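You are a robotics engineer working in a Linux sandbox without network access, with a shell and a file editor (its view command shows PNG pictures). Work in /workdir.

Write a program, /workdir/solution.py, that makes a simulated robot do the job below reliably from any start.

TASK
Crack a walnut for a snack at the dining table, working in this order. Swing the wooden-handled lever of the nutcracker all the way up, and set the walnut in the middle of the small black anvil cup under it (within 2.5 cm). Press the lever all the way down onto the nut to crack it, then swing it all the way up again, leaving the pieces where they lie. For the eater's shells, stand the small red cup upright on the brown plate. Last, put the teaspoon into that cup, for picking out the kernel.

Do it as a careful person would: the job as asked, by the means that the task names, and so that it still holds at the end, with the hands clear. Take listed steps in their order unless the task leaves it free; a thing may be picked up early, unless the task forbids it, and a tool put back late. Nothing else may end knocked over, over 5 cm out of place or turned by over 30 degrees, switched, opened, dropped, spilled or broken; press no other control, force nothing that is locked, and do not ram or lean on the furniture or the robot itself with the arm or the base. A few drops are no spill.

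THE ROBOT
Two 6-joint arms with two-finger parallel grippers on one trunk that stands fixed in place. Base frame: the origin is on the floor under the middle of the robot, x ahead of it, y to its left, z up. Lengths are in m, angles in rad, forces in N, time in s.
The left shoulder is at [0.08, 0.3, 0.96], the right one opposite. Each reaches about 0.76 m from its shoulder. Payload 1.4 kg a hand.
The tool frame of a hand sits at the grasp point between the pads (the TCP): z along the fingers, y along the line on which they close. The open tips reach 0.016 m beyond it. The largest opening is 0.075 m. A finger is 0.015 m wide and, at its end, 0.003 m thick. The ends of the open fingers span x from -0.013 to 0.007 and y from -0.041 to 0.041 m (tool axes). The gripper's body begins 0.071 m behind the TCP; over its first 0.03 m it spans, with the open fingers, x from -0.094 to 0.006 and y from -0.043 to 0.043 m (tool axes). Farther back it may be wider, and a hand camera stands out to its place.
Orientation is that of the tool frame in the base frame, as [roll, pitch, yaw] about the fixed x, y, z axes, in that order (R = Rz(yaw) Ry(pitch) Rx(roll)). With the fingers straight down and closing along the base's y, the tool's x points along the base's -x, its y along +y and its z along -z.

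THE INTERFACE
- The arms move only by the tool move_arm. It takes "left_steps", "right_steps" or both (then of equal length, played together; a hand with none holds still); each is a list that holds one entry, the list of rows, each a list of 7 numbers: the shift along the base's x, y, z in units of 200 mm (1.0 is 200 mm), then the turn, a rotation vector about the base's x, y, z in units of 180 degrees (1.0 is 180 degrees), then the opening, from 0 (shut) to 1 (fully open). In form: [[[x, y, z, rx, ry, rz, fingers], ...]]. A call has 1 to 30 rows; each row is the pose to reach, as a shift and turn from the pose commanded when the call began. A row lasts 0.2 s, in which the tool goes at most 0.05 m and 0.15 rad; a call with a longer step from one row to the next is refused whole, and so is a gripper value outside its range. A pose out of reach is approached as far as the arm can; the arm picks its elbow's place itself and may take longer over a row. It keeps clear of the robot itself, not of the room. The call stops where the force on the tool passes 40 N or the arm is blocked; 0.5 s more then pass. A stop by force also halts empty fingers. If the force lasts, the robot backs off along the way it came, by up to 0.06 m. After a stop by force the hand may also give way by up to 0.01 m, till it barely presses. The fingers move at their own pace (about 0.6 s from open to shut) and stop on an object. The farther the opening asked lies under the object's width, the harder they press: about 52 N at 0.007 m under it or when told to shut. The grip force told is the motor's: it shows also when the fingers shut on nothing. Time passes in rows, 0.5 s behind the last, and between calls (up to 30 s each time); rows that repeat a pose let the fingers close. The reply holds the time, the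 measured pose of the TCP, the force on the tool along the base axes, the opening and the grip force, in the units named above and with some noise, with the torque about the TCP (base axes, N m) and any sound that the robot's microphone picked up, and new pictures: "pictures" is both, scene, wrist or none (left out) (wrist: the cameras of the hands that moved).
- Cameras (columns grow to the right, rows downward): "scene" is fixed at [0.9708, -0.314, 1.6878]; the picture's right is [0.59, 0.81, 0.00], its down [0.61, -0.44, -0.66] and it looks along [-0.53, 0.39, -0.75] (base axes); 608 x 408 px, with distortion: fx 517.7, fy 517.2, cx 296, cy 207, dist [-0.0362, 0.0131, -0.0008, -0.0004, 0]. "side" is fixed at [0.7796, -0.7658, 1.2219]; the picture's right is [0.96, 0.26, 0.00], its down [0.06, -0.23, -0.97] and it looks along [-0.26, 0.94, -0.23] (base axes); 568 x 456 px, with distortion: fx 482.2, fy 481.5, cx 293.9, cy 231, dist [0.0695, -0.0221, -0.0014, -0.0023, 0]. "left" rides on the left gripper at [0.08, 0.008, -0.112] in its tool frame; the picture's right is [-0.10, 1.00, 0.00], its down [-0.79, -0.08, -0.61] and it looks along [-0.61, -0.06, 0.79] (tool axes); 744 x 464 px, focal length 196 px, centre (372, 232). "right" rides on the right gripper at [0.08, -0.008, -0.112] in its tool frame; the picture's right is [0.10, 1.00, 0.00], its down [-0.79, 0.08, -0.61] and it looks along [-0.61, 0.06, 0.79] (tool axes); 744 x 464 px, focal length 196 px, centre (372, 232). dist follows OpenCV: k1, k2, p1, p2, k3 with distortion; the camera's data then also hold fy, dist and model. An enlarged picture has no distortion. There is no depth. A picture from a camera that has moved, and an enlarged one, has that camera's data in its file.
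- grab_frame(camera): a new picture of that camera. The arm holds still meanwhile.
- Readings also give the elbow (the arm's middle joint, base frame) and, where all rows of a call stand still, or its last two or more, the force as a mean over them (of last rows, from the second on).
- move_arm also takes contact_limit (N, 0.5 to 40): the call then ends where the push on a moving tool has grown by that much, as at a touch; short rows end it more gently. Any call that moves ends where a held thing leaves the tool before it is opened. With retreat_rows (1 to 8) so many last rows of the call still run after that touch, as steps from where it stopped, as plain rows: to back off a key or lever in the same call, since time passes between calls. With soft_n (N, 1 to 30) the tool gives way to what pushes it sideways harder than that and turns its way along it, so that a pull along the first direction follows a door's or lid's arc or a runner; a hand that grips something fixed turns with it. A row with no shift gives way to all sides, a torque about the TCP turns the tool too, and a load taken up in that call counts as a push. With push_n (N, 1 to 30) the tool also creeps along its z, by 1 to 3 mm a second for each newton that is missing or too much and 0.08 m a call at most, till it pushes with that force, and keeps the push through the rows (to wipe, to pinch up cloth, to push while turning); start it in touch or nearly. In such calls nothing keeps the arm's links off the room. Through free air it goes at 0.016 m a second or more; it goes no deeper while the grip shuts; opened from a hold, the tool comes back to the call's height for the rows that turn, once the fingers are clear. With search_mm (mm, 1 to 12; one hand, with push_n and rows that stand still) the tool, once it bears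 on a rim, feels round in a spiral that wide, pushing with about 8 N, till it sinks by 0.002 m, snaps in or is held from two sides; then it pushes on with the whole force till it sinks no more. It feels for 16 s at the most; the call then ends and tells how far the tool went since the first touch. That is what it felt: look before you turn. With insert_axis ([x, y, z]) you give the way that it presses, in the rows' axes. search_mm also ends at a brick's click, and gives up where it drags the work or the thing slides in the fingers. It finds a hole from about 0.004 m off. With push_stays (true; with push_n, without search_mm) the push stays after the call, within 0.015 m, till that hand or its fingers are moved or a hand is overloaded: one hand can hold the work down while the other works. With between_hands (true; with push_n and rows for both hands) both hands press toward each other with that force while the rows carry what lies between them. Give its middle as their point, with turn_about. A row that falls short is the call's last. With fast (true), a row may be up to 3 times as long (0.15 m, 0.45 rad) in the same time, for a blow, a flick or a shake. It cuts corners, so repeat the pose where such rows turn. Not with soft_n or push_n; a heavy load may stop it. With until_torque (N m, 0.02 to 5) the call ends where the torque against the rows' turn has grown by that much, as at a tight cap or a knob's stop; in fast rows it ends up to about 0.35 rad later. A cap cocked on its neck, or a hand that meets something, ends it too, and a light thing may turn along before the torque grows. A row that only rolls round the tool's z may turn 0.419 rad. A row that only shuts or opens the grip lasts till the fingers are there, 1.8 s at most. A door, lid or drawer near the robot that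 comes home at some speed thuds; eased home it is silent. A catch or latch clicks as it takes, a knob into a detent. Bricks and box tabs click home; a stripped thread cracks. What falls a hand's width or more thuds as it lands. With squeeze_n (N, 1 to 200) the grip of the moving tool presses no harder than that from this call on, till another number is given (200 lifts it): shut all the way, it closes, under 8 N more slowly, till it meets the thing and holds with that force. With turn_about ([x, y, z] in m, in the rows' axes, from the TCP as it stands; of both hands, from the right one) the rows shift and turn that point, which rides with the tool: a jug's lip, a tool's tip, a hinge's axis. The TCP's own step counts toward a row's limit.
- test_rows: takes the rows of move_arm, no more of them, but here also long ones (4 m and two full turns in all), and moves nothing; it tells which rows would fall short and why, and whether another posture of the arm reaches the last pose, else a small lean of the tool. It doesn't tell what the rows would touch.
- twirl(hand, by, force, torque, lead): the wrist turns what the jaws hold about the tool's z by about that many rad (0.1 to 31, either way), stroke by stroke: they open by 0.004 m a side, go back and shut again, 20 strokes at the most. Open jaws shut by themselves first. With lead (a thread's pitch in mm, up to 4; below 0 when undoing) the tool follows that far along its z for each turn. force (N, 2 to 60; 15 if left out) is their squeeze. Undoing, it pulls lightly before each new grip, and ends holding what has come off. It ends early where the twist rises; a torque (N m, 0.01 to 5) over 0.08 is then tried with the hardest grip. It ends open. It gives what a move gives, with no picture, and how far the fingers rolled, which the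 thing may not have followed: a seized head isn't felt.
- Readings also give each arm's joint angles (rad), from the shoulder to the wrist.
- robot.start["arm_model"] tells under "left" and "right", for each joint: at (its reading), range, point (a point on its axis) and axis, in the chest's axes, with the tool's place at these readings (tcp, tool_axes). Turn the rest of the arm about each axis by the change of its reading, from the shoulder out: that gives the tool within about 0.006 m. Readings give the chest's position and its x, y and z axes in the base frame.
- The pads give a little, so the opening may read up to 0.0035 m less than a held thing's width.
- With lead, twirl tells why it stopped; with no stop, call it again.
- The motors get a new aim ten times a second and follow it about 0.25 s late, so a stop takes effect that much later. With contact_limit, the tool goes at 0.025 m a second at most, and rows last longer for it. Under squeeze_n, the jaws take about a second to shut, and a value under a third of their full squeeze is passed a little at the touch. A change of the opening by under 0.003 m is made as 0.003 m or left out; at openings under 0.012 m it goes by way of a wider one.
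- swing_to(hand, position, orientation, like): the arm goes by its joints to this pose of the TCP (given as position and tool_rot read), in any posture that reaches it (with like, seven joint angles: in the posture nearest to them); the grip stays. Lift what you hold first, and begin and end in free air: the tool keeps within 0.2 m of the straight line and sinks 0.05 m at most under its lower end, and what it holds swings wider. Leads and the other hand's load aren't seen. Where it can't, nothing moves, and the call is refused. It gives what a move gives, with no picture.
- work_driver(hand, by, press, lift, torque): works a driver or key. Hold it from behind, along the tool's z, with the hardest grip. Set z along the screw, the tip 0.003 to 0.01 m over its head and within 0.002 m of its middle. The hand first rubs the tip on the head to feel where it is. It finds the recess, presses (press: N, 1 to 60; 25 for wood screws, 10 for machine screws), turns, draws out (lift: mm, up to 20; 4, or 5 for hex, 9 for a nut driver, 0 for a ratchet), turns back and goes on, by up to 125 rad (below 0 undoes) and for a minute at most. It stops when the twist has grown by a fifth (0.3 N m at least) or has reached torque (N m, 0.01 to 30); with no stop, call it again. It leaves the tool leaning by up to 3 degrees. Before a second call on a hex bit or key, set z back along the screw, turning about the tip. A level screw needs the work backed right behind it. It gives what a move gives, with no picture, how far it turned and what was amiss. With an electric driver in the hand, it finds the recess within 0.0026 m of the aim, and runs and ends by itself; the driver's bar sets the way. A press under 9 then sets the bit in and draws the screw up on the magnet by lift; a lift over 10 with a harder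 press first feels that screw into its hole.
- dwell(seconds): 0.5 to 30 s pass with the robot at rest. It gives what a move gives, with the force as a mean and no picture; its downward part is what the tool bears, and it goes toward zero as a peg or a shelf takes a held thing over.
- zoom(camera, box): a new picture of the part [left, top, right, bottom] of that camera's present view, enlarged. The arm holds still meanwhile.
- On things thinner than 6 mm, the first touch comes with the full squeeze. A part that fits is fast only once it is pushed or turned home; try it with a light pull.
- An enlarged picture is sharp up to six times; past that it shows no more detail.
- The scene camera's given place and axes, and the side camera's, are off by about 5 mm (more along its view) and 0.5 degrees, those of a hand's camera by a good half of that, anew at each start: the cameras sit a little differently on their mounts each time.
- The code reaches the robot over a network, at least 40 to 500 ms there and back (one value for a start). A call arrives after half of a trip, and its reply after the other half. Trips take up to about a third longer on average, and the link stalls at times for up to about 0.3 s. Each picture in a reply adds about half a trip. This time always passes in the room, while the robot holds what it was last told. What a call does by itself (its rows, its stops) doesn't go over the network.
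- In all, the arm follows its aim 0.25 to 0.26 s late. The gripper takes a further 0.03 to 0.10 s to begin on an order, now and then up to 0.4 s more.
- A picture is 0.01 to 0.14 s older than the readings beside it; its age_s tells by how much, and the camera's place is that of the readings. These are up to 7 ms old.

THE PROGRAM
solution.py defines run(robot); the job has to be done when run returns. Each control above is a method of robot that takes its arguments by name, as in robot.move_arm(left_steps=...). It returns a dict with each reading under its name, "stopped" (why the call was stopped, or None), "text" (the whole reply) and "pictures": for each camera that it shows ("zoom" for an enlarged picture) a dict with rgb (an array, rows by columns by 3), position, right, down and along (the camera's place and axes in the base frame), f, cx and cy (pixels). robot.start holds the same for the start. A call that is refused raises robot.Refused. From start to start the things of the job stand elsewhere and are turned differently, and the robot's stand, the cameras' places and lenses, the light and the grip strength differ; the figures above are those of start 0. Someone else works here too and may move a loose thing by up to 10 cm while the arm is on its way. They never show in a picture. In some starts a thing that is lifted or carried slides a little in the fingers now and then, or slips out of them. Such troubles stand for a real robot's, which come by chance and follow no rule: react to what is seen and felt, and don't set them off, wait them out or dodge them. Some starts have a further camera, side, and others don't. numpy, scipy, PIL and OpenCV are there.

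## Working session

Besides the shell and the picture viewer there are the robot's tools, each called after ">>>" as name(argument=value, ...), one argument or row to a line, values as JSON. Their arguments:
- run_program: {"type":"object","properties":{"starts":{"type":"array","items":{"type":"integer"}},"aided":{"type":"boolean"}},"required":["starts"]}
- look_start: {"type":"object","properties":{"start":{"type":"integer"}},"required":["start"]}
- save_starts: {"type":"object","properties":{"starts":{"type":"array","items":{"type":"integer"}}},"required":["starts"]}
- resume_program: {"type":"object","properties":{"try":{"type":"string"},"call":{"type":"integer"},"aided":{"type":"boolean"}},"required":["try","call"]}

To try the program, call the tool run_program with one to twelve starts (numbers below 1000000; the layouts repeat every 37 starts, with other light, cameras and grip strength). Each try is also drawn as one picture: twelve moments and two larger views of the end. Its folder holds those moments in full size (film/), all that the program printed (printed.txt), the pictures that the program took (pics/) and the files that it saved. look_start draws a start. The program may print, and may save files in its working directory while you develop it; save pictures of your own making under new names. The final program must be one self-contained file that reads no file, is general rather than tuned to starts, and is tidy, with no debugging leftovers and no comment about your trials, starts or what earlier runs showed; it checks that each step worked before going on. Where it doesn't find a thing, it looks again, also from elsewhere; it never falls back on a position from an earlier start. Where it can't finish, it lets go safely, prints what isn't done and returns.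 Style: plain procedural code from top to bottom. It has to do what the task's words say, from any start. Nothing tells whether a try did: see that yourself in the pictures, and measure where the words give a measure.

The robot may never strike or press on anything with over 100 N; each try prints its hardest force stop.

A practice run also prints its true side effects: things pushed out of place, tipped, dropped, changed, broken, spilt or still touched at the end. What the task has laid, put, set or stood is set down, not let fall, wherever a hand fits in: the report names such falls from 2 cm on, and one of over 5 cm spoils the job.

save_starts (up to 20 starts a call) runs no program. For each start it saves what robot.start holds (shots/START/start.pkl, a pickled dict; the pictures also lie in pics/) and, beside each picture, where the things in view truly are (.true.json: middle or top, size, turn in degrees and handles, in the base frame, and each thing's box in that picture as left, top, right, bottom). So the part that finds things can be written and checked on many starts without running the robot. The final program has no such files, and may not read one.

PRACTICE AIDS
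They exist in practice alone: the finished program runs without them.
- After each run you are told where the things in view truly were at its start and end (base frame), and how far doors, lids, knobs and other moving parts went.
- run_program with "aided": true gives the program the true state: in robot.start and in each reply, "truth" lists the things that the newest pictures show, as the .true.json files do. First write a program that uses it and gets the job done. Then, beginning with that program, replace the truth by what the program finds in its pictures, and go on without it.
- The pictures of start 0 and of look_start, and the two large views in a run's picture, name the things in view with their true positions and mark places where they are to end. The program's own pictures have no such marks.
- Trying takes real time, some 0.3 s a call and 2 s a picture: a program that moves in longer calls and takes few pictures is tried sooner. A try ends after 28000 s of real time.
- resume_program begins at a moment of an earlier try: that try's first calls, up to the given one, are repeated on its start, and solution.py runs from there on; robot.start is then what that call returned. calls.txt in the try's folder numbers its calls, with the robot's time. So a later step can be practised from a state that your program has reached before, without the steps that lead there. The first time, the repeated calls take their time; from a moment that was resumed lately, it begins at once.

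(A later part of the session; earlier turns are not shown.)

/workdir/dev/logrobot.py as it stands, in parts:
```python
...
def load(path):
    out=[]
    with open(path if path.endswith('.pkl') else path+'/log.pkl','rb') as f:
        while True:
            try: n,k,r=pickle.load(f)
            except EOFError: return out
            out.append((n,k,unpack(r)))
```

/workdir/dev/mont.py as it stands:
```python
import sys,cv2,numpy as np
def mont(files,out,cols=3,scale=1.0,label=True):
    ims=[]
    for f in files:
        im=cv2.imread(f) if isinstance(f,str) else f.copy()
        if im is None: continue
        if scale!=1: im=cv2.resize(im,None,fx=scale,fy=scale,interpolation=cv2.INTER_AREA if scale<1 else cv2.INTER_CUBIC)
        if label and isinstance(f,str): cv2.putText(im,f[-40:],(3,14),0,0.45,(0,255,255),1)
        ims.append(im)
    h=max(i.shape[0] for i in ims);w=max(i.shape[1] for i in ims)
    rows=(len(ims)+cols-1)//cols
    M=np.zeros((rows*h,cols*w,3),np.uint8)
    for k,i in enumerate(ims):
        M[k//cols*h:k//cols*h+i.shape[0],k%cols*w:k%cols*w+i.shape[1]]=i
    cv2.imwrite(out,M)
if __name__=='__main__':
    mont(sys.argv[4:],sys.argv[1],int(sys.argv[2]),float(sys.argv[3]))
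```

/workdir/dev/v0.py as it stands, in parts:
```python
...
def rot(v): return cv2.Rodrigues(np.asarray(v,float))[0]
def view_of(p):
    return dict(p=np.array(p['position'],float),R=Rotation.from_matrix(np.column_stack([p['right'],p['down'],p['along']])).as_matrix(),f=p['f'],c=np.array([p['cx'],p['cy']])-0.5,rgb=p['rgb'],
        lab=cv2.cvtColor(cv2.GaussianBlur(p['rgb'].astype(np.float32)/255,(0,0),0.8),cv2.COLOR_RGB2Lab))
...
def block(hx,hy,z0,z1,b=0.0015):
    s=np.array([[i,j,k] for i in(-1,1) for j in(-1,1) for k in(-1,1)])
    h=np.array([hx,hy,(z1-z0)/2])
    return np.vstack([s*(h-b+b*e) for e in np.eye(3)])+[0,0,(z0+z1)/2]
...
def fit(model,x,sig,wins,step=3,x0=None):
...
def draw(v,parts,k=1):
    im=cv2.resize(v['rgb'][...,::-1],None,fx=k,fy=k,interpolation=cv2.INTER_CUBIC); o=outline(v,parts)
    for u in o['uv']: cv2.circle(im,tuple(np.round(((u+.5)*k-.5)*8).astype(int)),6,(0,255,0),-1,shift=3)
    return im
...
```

View /workdir/dev/m.jpg

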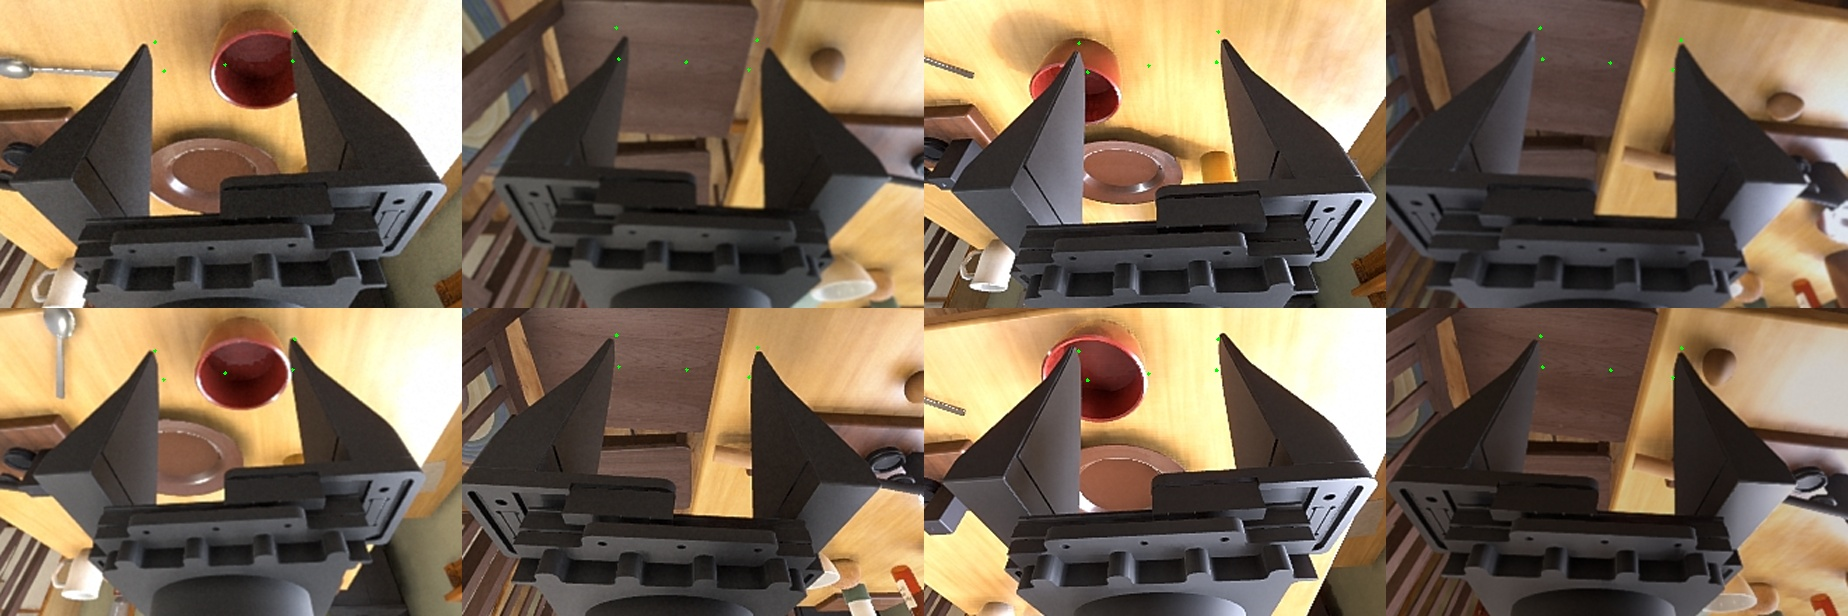

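```bash
cd /workdir; cat > dev/fing.py <<'E'
import sys; sys.path.insert(0,'dev')
from v0 import *; from logrobot import load; from mont import mont; import pickle
np.set_printoptions(suppress=True,linewidth=200)
def toolview(r,h,pic):
    v=view_of(pic); p=np.array(r[h+'_position']); R=Rotation.from_euler('xyz',r[h+'_tool_rot']).as_matrix()
    return {**v,'p':(v['p']-p)@R,'R':R.T@v['R']},r[h+'_gripper_width']
G=[]
for run in ['004_start1','004_start2','004_start8','004_start12']:
    lg=load('runs/'+run)
    for h in['left','right']:
        G.append([toolview(r,h,r['pictures'][h]) for n,k,r in lg[3:] if n=='move_arm' and r.get('pictures') and h+'_steps' in k][1:6])
lg=pickle.load(open('runs/003_start0/log.pkl','rb'))
for h in['left','right']: G.append([toolview(lg[i-1][1],h,r['pictures']['zoom']) for i,(n,r) in enumerate(lg) if n==h[0]+'z'])
for s in range(13,40):
    d=pickle.load(open(f'shots/{s}/start.pkl','rb'))
    for h in['left','right']: G.append([toolview(d,h,d['pictures'][h])])
F=np.array([[.003,0,.016],[.003,.003,.015],[-.007,0,.013],[-.07,0,-.062],[-.008,.011,-.012],[-.018,.028,-.045],[-.025,.037,-.064]])
def hand(F,w):
    out=[]
    for s in(-1,1):
        V=(F+[0,w/2,0])*[1,s,1]
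        out+=[('f','k',5,V[[0,1,2,3,4]]),('f','k',5,V[[3,4,5,6]])]
    return out+[('b',None,6,block(.03,.09,-.11,-.061)+[-.056,0,0])]
X=np.zeros((len(G),3)); sh=lambda v,x:{**v,'p':v['p']+x}
for it in range(7):
    Q=[]
    for i,g in enumerate(G):
        k=3 if g[0][0]['f']>300 else 1
        X[i],q,sd=fit(lambda x:[(sh(v,x),hand(F,w)) for v,w in g],np.zeros(3),np.full(3,.004),[10*k,6*k,3*k,2*k]); Q.append(q)
    X-=X.mean(0)
    def m(y):
        FF=y.reshape(-1,3).copy(); FF[[0,2,3],1]=0
        return [(sh(v,x),hand(FF,w)) for g,x in zip(G[:30],X) for v,w in g]
    y,q,sd=fit(m,F.ravel(),np.full(F.size,.005),[5,3]); F=y.reshape(-1,3)
    print(it,round(q,2),np.mean(Q).round(2),np.min(Q).round(2),(X.std(0)*1e3).round(1),(X[::2].mean(0)*1e3).round(1))
print(F.round(4).tolist()); print((X[:8]*1e3).round(1))
for g in G[:4]: print([(fit(lambda x:[(sh(v,x),hand(F,w))],np.zeros(3),np.full(3,.004),[10,6,3,2])[0]*1e3).round(1).tolist() for v,w in g])
mont([draw(sh(G[i][j][0],X[i]),hand(F,G[i][j][1])) for i,j in[(8,0),(9,2)]],'dev/m.jpg',2)
E
time python3 dev/fing.py
```

```text
0 0.22 0.33 0.12 [1.9 1.7 2.1] [ 0.2 -0.2  0.3]
1 0.22 0.41 0.14 [2.2 1.6 2.3] [ 0.1 -0.1  0.1]
2 0.22 0.41 0.13 [2.1 1.6 2.6] [ 0.1 -0.1  0.1]
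3 0.23 0.42 0.14 [2.1 1.7 2.7] [-0.1 -0.1  0.2]
4 0.24 0.42 0.14 [2.2 1.7 2.7] [-0.1 -0.1  0.1]
5 0.24 0.43 0.13 [2.3 1.7 2.7] [-0.2 -0.1  0.2]
6 0.24 0.44 0.13 [2.4 1.7 2.8] [-0.3 -0.1  0.1]
[[0.0073, 0.0, 0.0176], [0.0074, 0.0043, -0.0064], [-0.0099, 0.0, 0.0187], [-0.0659, 0.0, -0.0648], [-0.0177, 0.0142, -0.0045], [-0.021, 0.0286, -0.0428], [-0.0172, 0.0313, -0.066]]
[[ 1.   0.4  3.8]
 [-1.1  3.5  4.3]
 [ 0.3  2.9 -3.2]
 [-0.4  2.3  2. ]
 [-1.7  0.4  1.3]
 [ 0.6 -1.7 -2. ]
 [-2.1 -0.6  3.9]
 [-0.4 -4.  -2.3]]
[[-1.1, -1.1, 7.7], [-0.9, -1.5, 2.4], [-2.2, 2.1, -1.0], [-1.1, -0.8, 6.3], [-1.2, -0.7, 6.5]]
[[-3.3, 2.2, 7.1], [-2.7, 2.2, 2.0], [-3.0, -0.4, -1.6], [-3.4, 2.5, 6.9], [0.4, -0.6, -0.6]]
[[-1.4, 1.3, 0.3], [-3.0, 1.8, 1.8], [-2.3, 1.7, -1.1], [-1.9, 1.9, 0.6], [-1.7, 1.6, 0.7]]
[[-2.4, 0.8, 4.9], [-3.3, 1.1, 4.3], [-0.7, 0.5, -0.3], [-2.8, 1.2, 5.0], [-2.5, 1.1, 5.0]]
real	0m8.301s
user	0m9.626s
sys	0m0.551s
```

View /workdir/dev/m.jpg

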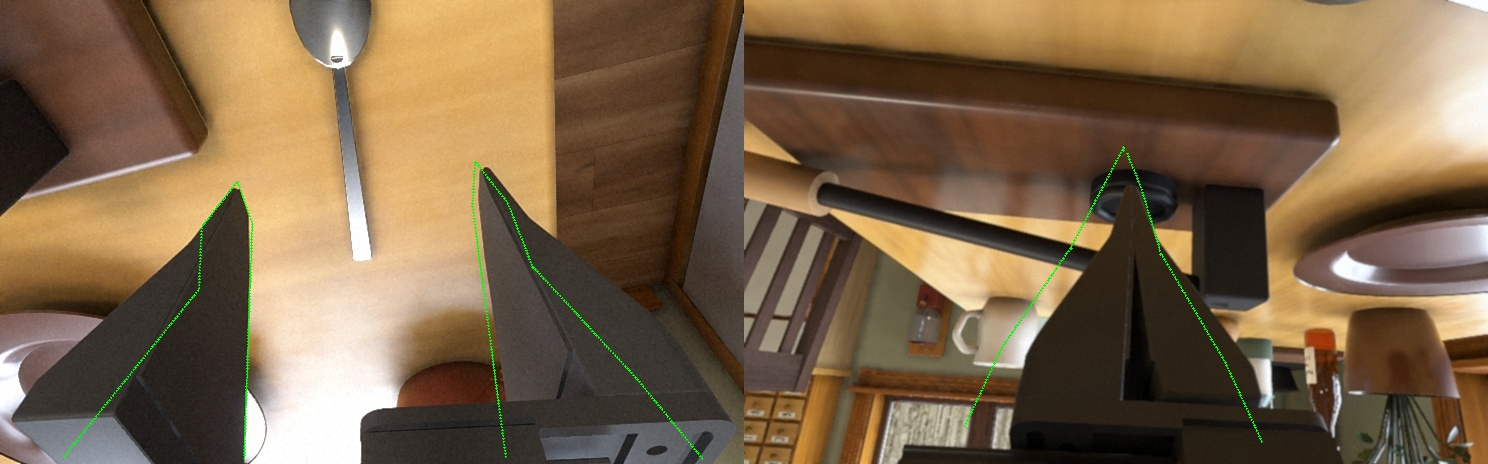

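```bash
cd /workdir; cat > dev/f2.py <<'E'
import sys; sys.path.insert(0,'dev')
from v0 import *; import pickle
from mont import mont
lg=pickle.load(open('runs/003_start0/log.pkl','rb'))
z=[r['pictures']['zoom'] for n,r in lg if n=='rz']
ims=[]
for p in z[1:]:
    im=(255*(p['rgb'][150:,:,::-1]/255.)**.5).astype(np.uint8); im=cv2.resize(im,None,fx=2,fy=2,interpolation=cv2.INTER_CUBIC); ims.append(im)
mont(ims,'dev/m.jpg',1)
E
python3 dev/f2.py
```

```text
(no output)
```

View /workdir/dev/m.jpg

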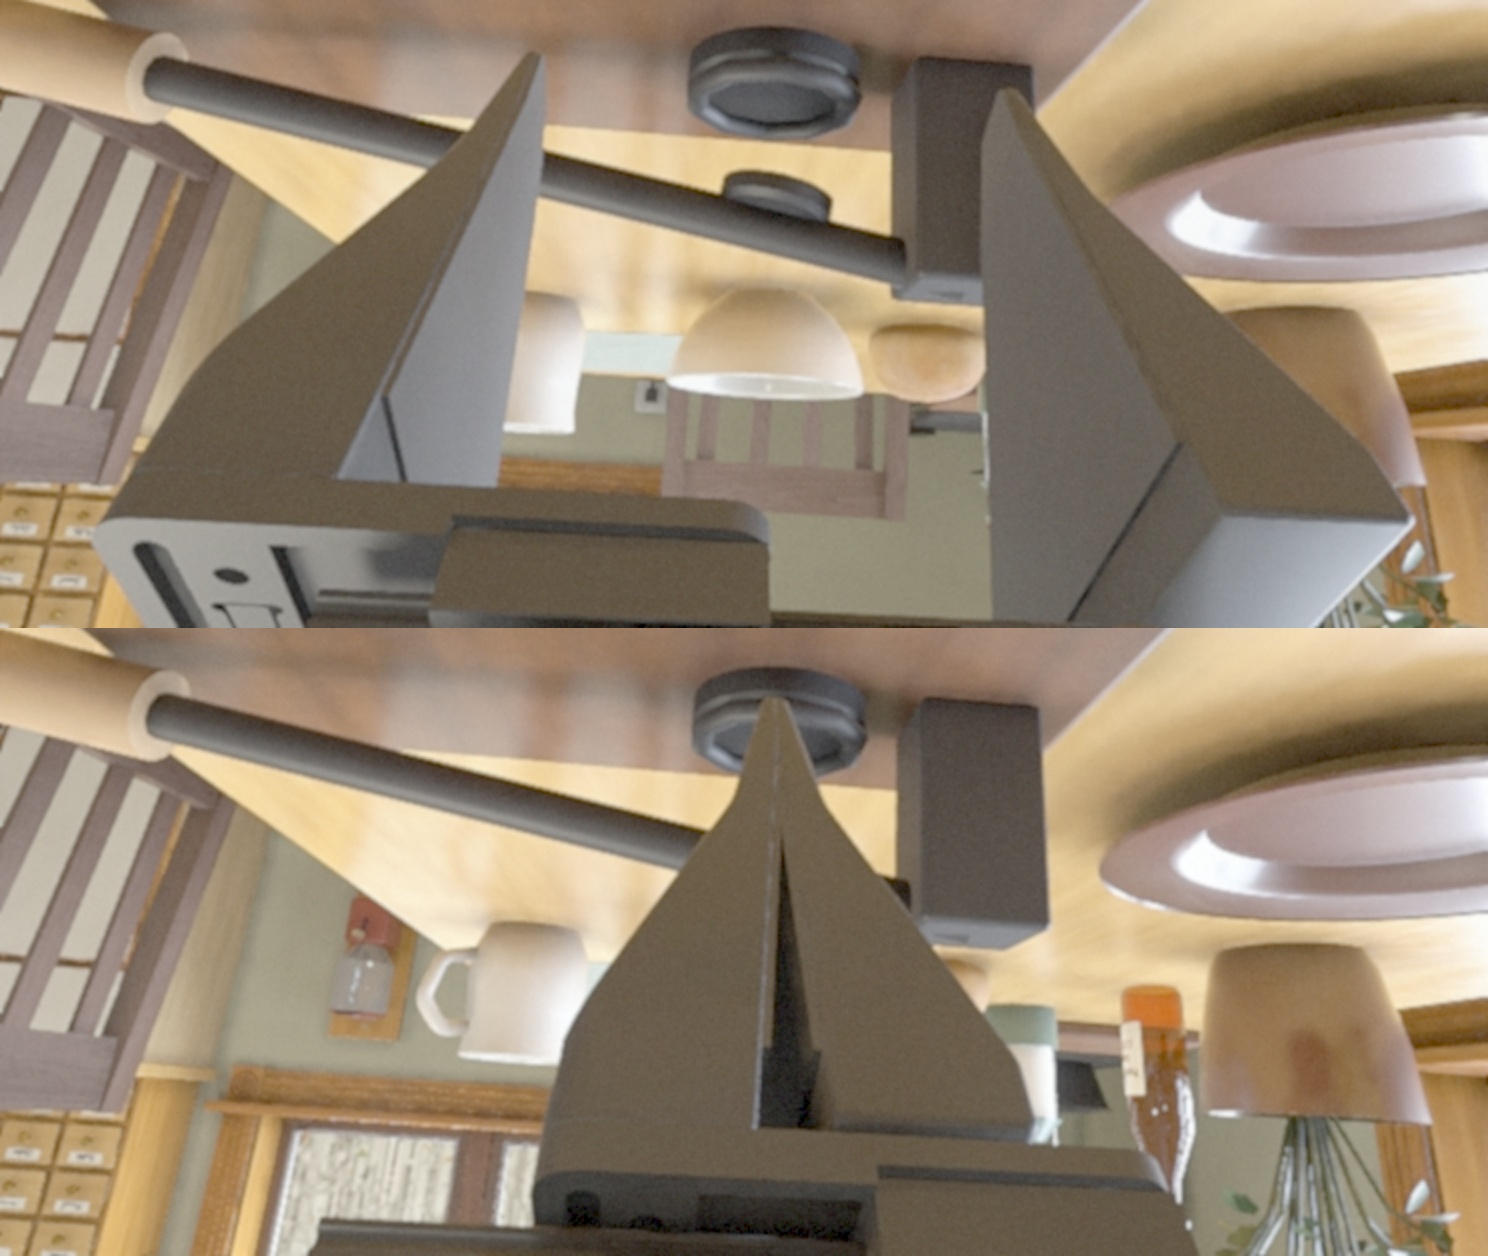

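```bash
cd /workdir; python3 - <<'E'
s=open('dev/fing.py').read()
import re
s=re.sub(r"F=np.array\(\[\[.003.*","F=np.array([[.006,0,.014],[.006,.002,.014],[-.007,0,.014],[-.07,0,-.062],[.006,.007,-.022],[.006,.02,-.058],[.006,.021,-.07],[.006,0,-.07]])",s)
s=s.replace("V[[0,1,2,3,4]]","V[[0,1,2,3,4,7]]").replace("V[[3,4,5,6]]","V[[3,4,5,6,7]]").replace("block(.03,.09,-.11,-.061)+[-.056,0,0]","block(.05,.07,-.11,-.064)+[-.044,0,0]").replace("FF[[0,2,3],1]=0","FF[[0,2,3,7],1]=0; FF[[1,4,5,6,7],0]=FF[0,0]")
s=s.replace("F=y.reshape(-1,3)\n    print","F=y.reshape(-1,3); F[[1,4,5,6,7],0]=F[0,0]\n    print")
open('dev/fing.py','w').write(s)
E
python3 dev/fing.py
```

```text
0 0.37 0.58 0.22 [2.3 1.8 2.2] [-0.8 -0.3 -0.1]
1 0.4 0.78 0.43 [2.4 1.9 2.3] [-0.7 -0.4  0.2]
2 0.39 0.74 0.4 [2.4 1.9 2.3] [-0.8 -0.5  0.4]
3 0.41 0.75 0.38 [2.4 1.9 2.6] [-0.8 -0.5  0.5]
4 0.37 0.7 0.39 [2.3 1.9 2.3] [-0.9 -0.5  0.6]
5 0.38 0.69 0.36 [2.3 1.9 2.2] [-0.8 -0.5  0.5]
6 0.39 0.72 0.37 [2.3 1.9 2.2] [-0.8 -0.5  0.4]
[[0.0092, 0.0, 0.0081], [0.0092, -0.0002, 0.0094], [-0.0142, 0.0, 0.0081], [-0.0671, 0.0, -0.0641], [0.0092, 0.0049, -0.0178], [0.0092, 0.0218, -0.0573], [0.0092, 0.0218, -0.07], [0.0092, 0.0, -0.0701]]
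[[ 1.3  0.1  2.4]
 [-0.3  3.4  1.1]
 [ 0.6  2.8 -5.7]
 [-0.1  2.3  0.2]
 [-0.9  0.2 -3. ]
 [ 1.2 -1.4 -6. ]
 [-1.8 -0.7  1.2]
 [ 0.6 -3.5 -6.2]]
[[-0.5, -1.1, 5.1], [-0.2, -1.2, 1.6], [-0.3, -0.8, 1.9], [0.1, -1.1, 3.0], [-0.0, -1.0, 3.2]]
[[-2.0, 2.4, 4.1], [-2.6, 2.1, 3.0], [-0.8, 2.3, 0.0], [-2.4, 2.4, 4.9], [-1.7, 2.2, 2.3]]
[[-1.5, 0.8, -0.3], [-3.0, 1.2, -0.4], [-2.8, 1.3, -2.8], [-1.7, 1.5, -1.1], [-1.8, 1.0, -0.3]]
[[-1.2, 1.1, 0.9], [-2.4, 1.4, 1.2], [-1.6, 1.7, -0.5], [-2.2, 1.3, 2.8], [-1.1, 1.4, 0.7]]
```

View /workdir/dev/m.jpg

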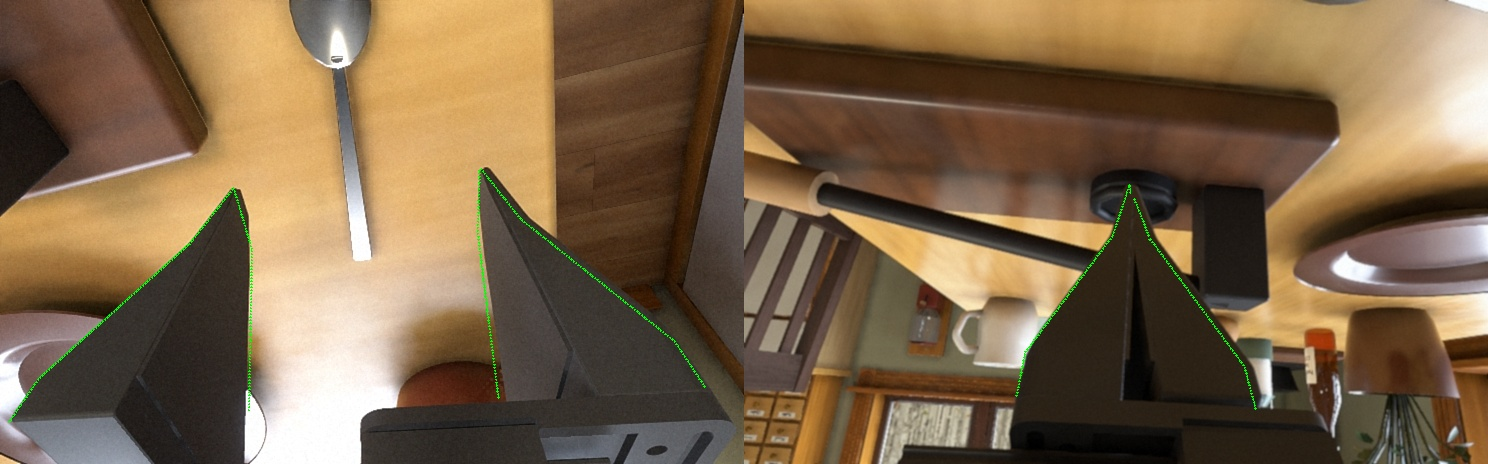

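```bash
cd /workdir; cat > dev/hy.py <<'E'
import sys; sys.path.insert(0,'dev')
from v0 import *; import pickle; from logrobot import load
np.set_printoptions(suppress=True,linewidth=200); I=[0,1,3,4,5,6]
def fk(m,q):
    R=np.eye(3);t=np.zeros(3)
    for i,a in zip(I,q):
        r=rot(np.array(m['axis'][i])*(a-m['at'][i])); pt=np.array(m['point'][i]); t=t+R@(pt-r@pt); R=R@r
    return R@m['tcp']+t+[0,0,.96],R@np.array(m['tool_axes']).T
def ik(m,p,R,q):
    def f(q):
        a,b=fk(m,q); return np.r_[a-p,.3*Rotation.from_matrix(b@R.T).as_rotvec()]
    return least_squares(f,q).x
for run,h in[('004_start1','right'),('004_start1','left'),('004_start2','right'),('004_start8','left')]:
    lg=load('runs/'+run); S=lg[0][2]; m=S['arm_model'][h]
    p=np.array(S[h+'_position']); R=Rotation.from_euler('xyz',S[h+'_tool_rot']).as_matrix(); print(run,h,p,S[h+'_tool_rot'])
    for n,k,r in lg[1:]:
        if n!='move_arm' or h+'_steps' not in k: continue
        row=np.array(k[h+'_steps'][0][-1]); q=np.array(r[h+'_joint angles'])[I]
        qb=ik(m,p+row[:3]*.17,rot(row[3:6]*np.pi*.85)@R,q)
        p=p+row[:3]*.2; R=rot(row[3:6]*np.pi)@R; qc=ik(m,p,R,q)
        print(((qc-q)*1e3).round(0),((qc-qb)*1e3).round(0),((r[h+'_position']-p)*1e3).round(0))
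E
python3 dev/hy.py
```

```text
004_start1 right [ 0.3981 -0.2996  0.8852] [-3.135, 0.007, -3.133]
[-6. -8. 13. -4. -2. -5.] [-145.  -71.    7.   65.   -1.  -52.] [ 2. -1.  2.]
[ 6.  9. -3.  1.  3.  1.] [  77.  166. -229.   64.   -0.  -80.] [ 0. -2.  2.]
[ 4.  4.  6. -1.  4.  3.] [  8.  60. -66.   6.   1.   7.] [ 2. -0.  3.]
[ 2. 10. 10. -4.  3.  7.] [ -0.   7.  19. -25.  -0.   1.] [3. 1. 6.]
[  2. -19.  -5.   4.   3.   5.] [ -0.  -3. -22.  26.  -0.   0.] [-2. -1. -9.]
[  5. -12.   2.  -5.  -1.  -3.] [   8.  -27.   37.  -13.   -4. -150.] [-1. -2. -4.]
[ -5. -17.   7.  -5.   4.   4.] [-19. -43.  79. -29.   2. 294.] [-2.  2. -5.]
[ -4. -19.   1. -11.  -5.  -8.] [  -6.   -9.   -2.  -38.  -33. -158.] [ -4.  -0. -10.]
[ 0. 21. -7. -2.  2. -3.] [ 14.  18.  -5. -55.   5.   3.] [-1.  0.  9.]
[-2.  9. -2. -3.  7.  4.] [-43.  21. -21.  20.   5.   3.] [-1.  2.  4.]
[  5. -13.   2.  -4.   7.  -6.] [  10.  -32.   78.  -54.   17. -204.] [-1. -1. -7.]
[  2. -21.  23. -20.   4.  -9.] [  5. -36.  26. -43.  15. -12.] [ 2.  0. -6.]
[ -7. -13.  10.   2.  -2.   3.] [-129.  -78.   96.   82. -105.   96.] [ 3.  2. -1.]
004_start1 left [0.3937 0.2997 0.8903] [3.134, -0.014, 3.132]
[-2. -8.  6.  3. -5. -8.] [-144.  -71.   10.   59.   -2.  -51.] [2. 1. 0.]
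[  1.  13. -12.   2.   5.  -9.] [  79.  193. -280.   87.   -1.  -79.] [-2. -0.  2.]
[  7.  20. -21.   8.   9.   5.] [  6.  72. -91.  19.   2.   5.] [-0.  2.  4.]
[ 3. 21. -6.  1.  7.  8.] [  1.   4.  18. -21.   1.   2.] [ 1. -0.  8.]
[ -3.   6. -12.   4.   1.  -1.] [ -1.   0. -22.  23.  -1.   0.] [-1. -1.  0.]
[-2. -9. -8.  4. -2.  4.] [ -9. -33.  54. -24.   0. 148.] [-1.  0. -5.]
[  7. -14.   1.  -4.   2.  -1.] [  21.  -55.   97.  -40.   -1. -293.] [-0.  3. -6.]
[ -3. -21.  -1. -10.   9.   4.] [-12. -10.   1. -40.  24. 142.] [ -4.  -2. -10.]
[ 6.  9.  2. -6.  8.  2.] [ 10.  22. -26. -38.   3.   3.] [0. 2. 5.]
[-2. 14. -8. -3.  0. -4.] [-48.  21. -26.  -4.  -2.  -1.] [-2. -1.  5.]
[-6. -6. -6.  8. -5. -3.] [ -8. -25.  64.  40.  -1.  -8.] [-1. -2. -4.]
004_start2 right [ 0.3954 -0.3001  0.884 ] [3.133, -0.005, 3.141]
[  0. -10.  10.   0.  -0.   0.] [-142.  -72.    7.   64.    1.  -50.] [ 2. -1.  1.]
[  5.  15. -19.  12.   3.  -2.] [  77.  166. -229.   63.   -0.  -80.] [-1. -1.  1.]
[  4.  19. -21.   0.   5.   1.] [  8.  62. -70.   9.   0.   7.] [-3. -2.  3.]
[ 4.  8.  1. -0.  7.  5.] [  0.   7.  18. -27.   0.   1.] [ 1. -0.  3.]
[  2.  -6. -18.   9.   4.   8.] [ -0.  -4. -22.  27.   0.   0.] [-2. -1. -6.]
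[  3. -14.   6.  -3.  -3.  -7.] [   8.  -26.   39.  -15.   -4. -149.] [ 1. -2. -4.]
[ -3. -13.  -0.  -1.   3.   3.] [-19. -46.  82. -32.   1. 292.] [-2.  1. -5.]
[ -1. -13.  -2.  -9.  -5.  -4.] [  -6.   -7.   -6.  -35.  -32. -157.] [-3. -1. -7.]
[  3.   2.  10. -24.   7.   5.] [ 14.  18.  -5. -55.   5.   4.] [-2. -1.  3.]
[-0.  9. -8.  6.  0.  5.] [-43.  16. -15.  15.   5.   4.] [-0. -0.  2.]
[  5. -14.   5.  -9.   5.  -1.] [  11.  -28.   73.  -47.   19. -203.] [-2. -2. -7.]
[  3. -20.  12. -10.   3.  -4.] [  4. -37.  29. -47.  14. -12.] [ 2. -1. -7.]
[-3. -3.  2.  4. -9.  6.] [-128.  -78.   96.   83. -105.   96.] [ 1. -1. -1.]
004_start8 left [0.393  0.3002 0.8885] [3.133, -0.017, 3.133]
[ -7.  -3.   1.   8. -10. -12.] [-144.  -71.    9.   60.   -2.  -51.] [ 2.  1. -1.]
[  7.  17. -21.  11.   1.  -5.] [  76.  159. -219.   60.   -1.  -82.] [-2.  3.  1.]
[  7.  18. -21.  -5.   7.   9.] [  9.  59. -62.   3.   2.   8.] [-3.  4.  3.]
[ 2. 18. -6.  3.  8.  7.] [  0.   5.  16. -23.   1.   2.] [ 1. -1.  6.]
[ -2. -11. -11.   8.   6.   1.] [ -1.  -3. -16.  22.   0.  -0.] [-3. -0. -8.]
[ -5. -15.   9.  -5.   1.   9.] [ -9. -26.  36. -12.   2. 147.] [-1. -2. -4.]
[  3. -13.  -1.  -0.  -5.  -8.] [  19.  -45.   80.  -31.   -3. -293.] [-0.  2. -5.]
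[ -5. -18.  -1.  -3.   5.   2.] [-13.  -8.  -4. -40.  19. 142.] [-2. -2. -9.]
[  3.  19. -18.  -8.   5.   8.] [ 12.  16. -13. -43.   2.   7.] [-4.  3.  4.]
[ 0.  8. -2. -3. -5. -1.] [-47.  36. -51.   5.  -2.   1.] [-0.  1.  4.]
[-2. -8.  1.  7.  5. -1.] [-11. -25.  62.  42.   6. -14.] [ 1. -2. -3.]
```

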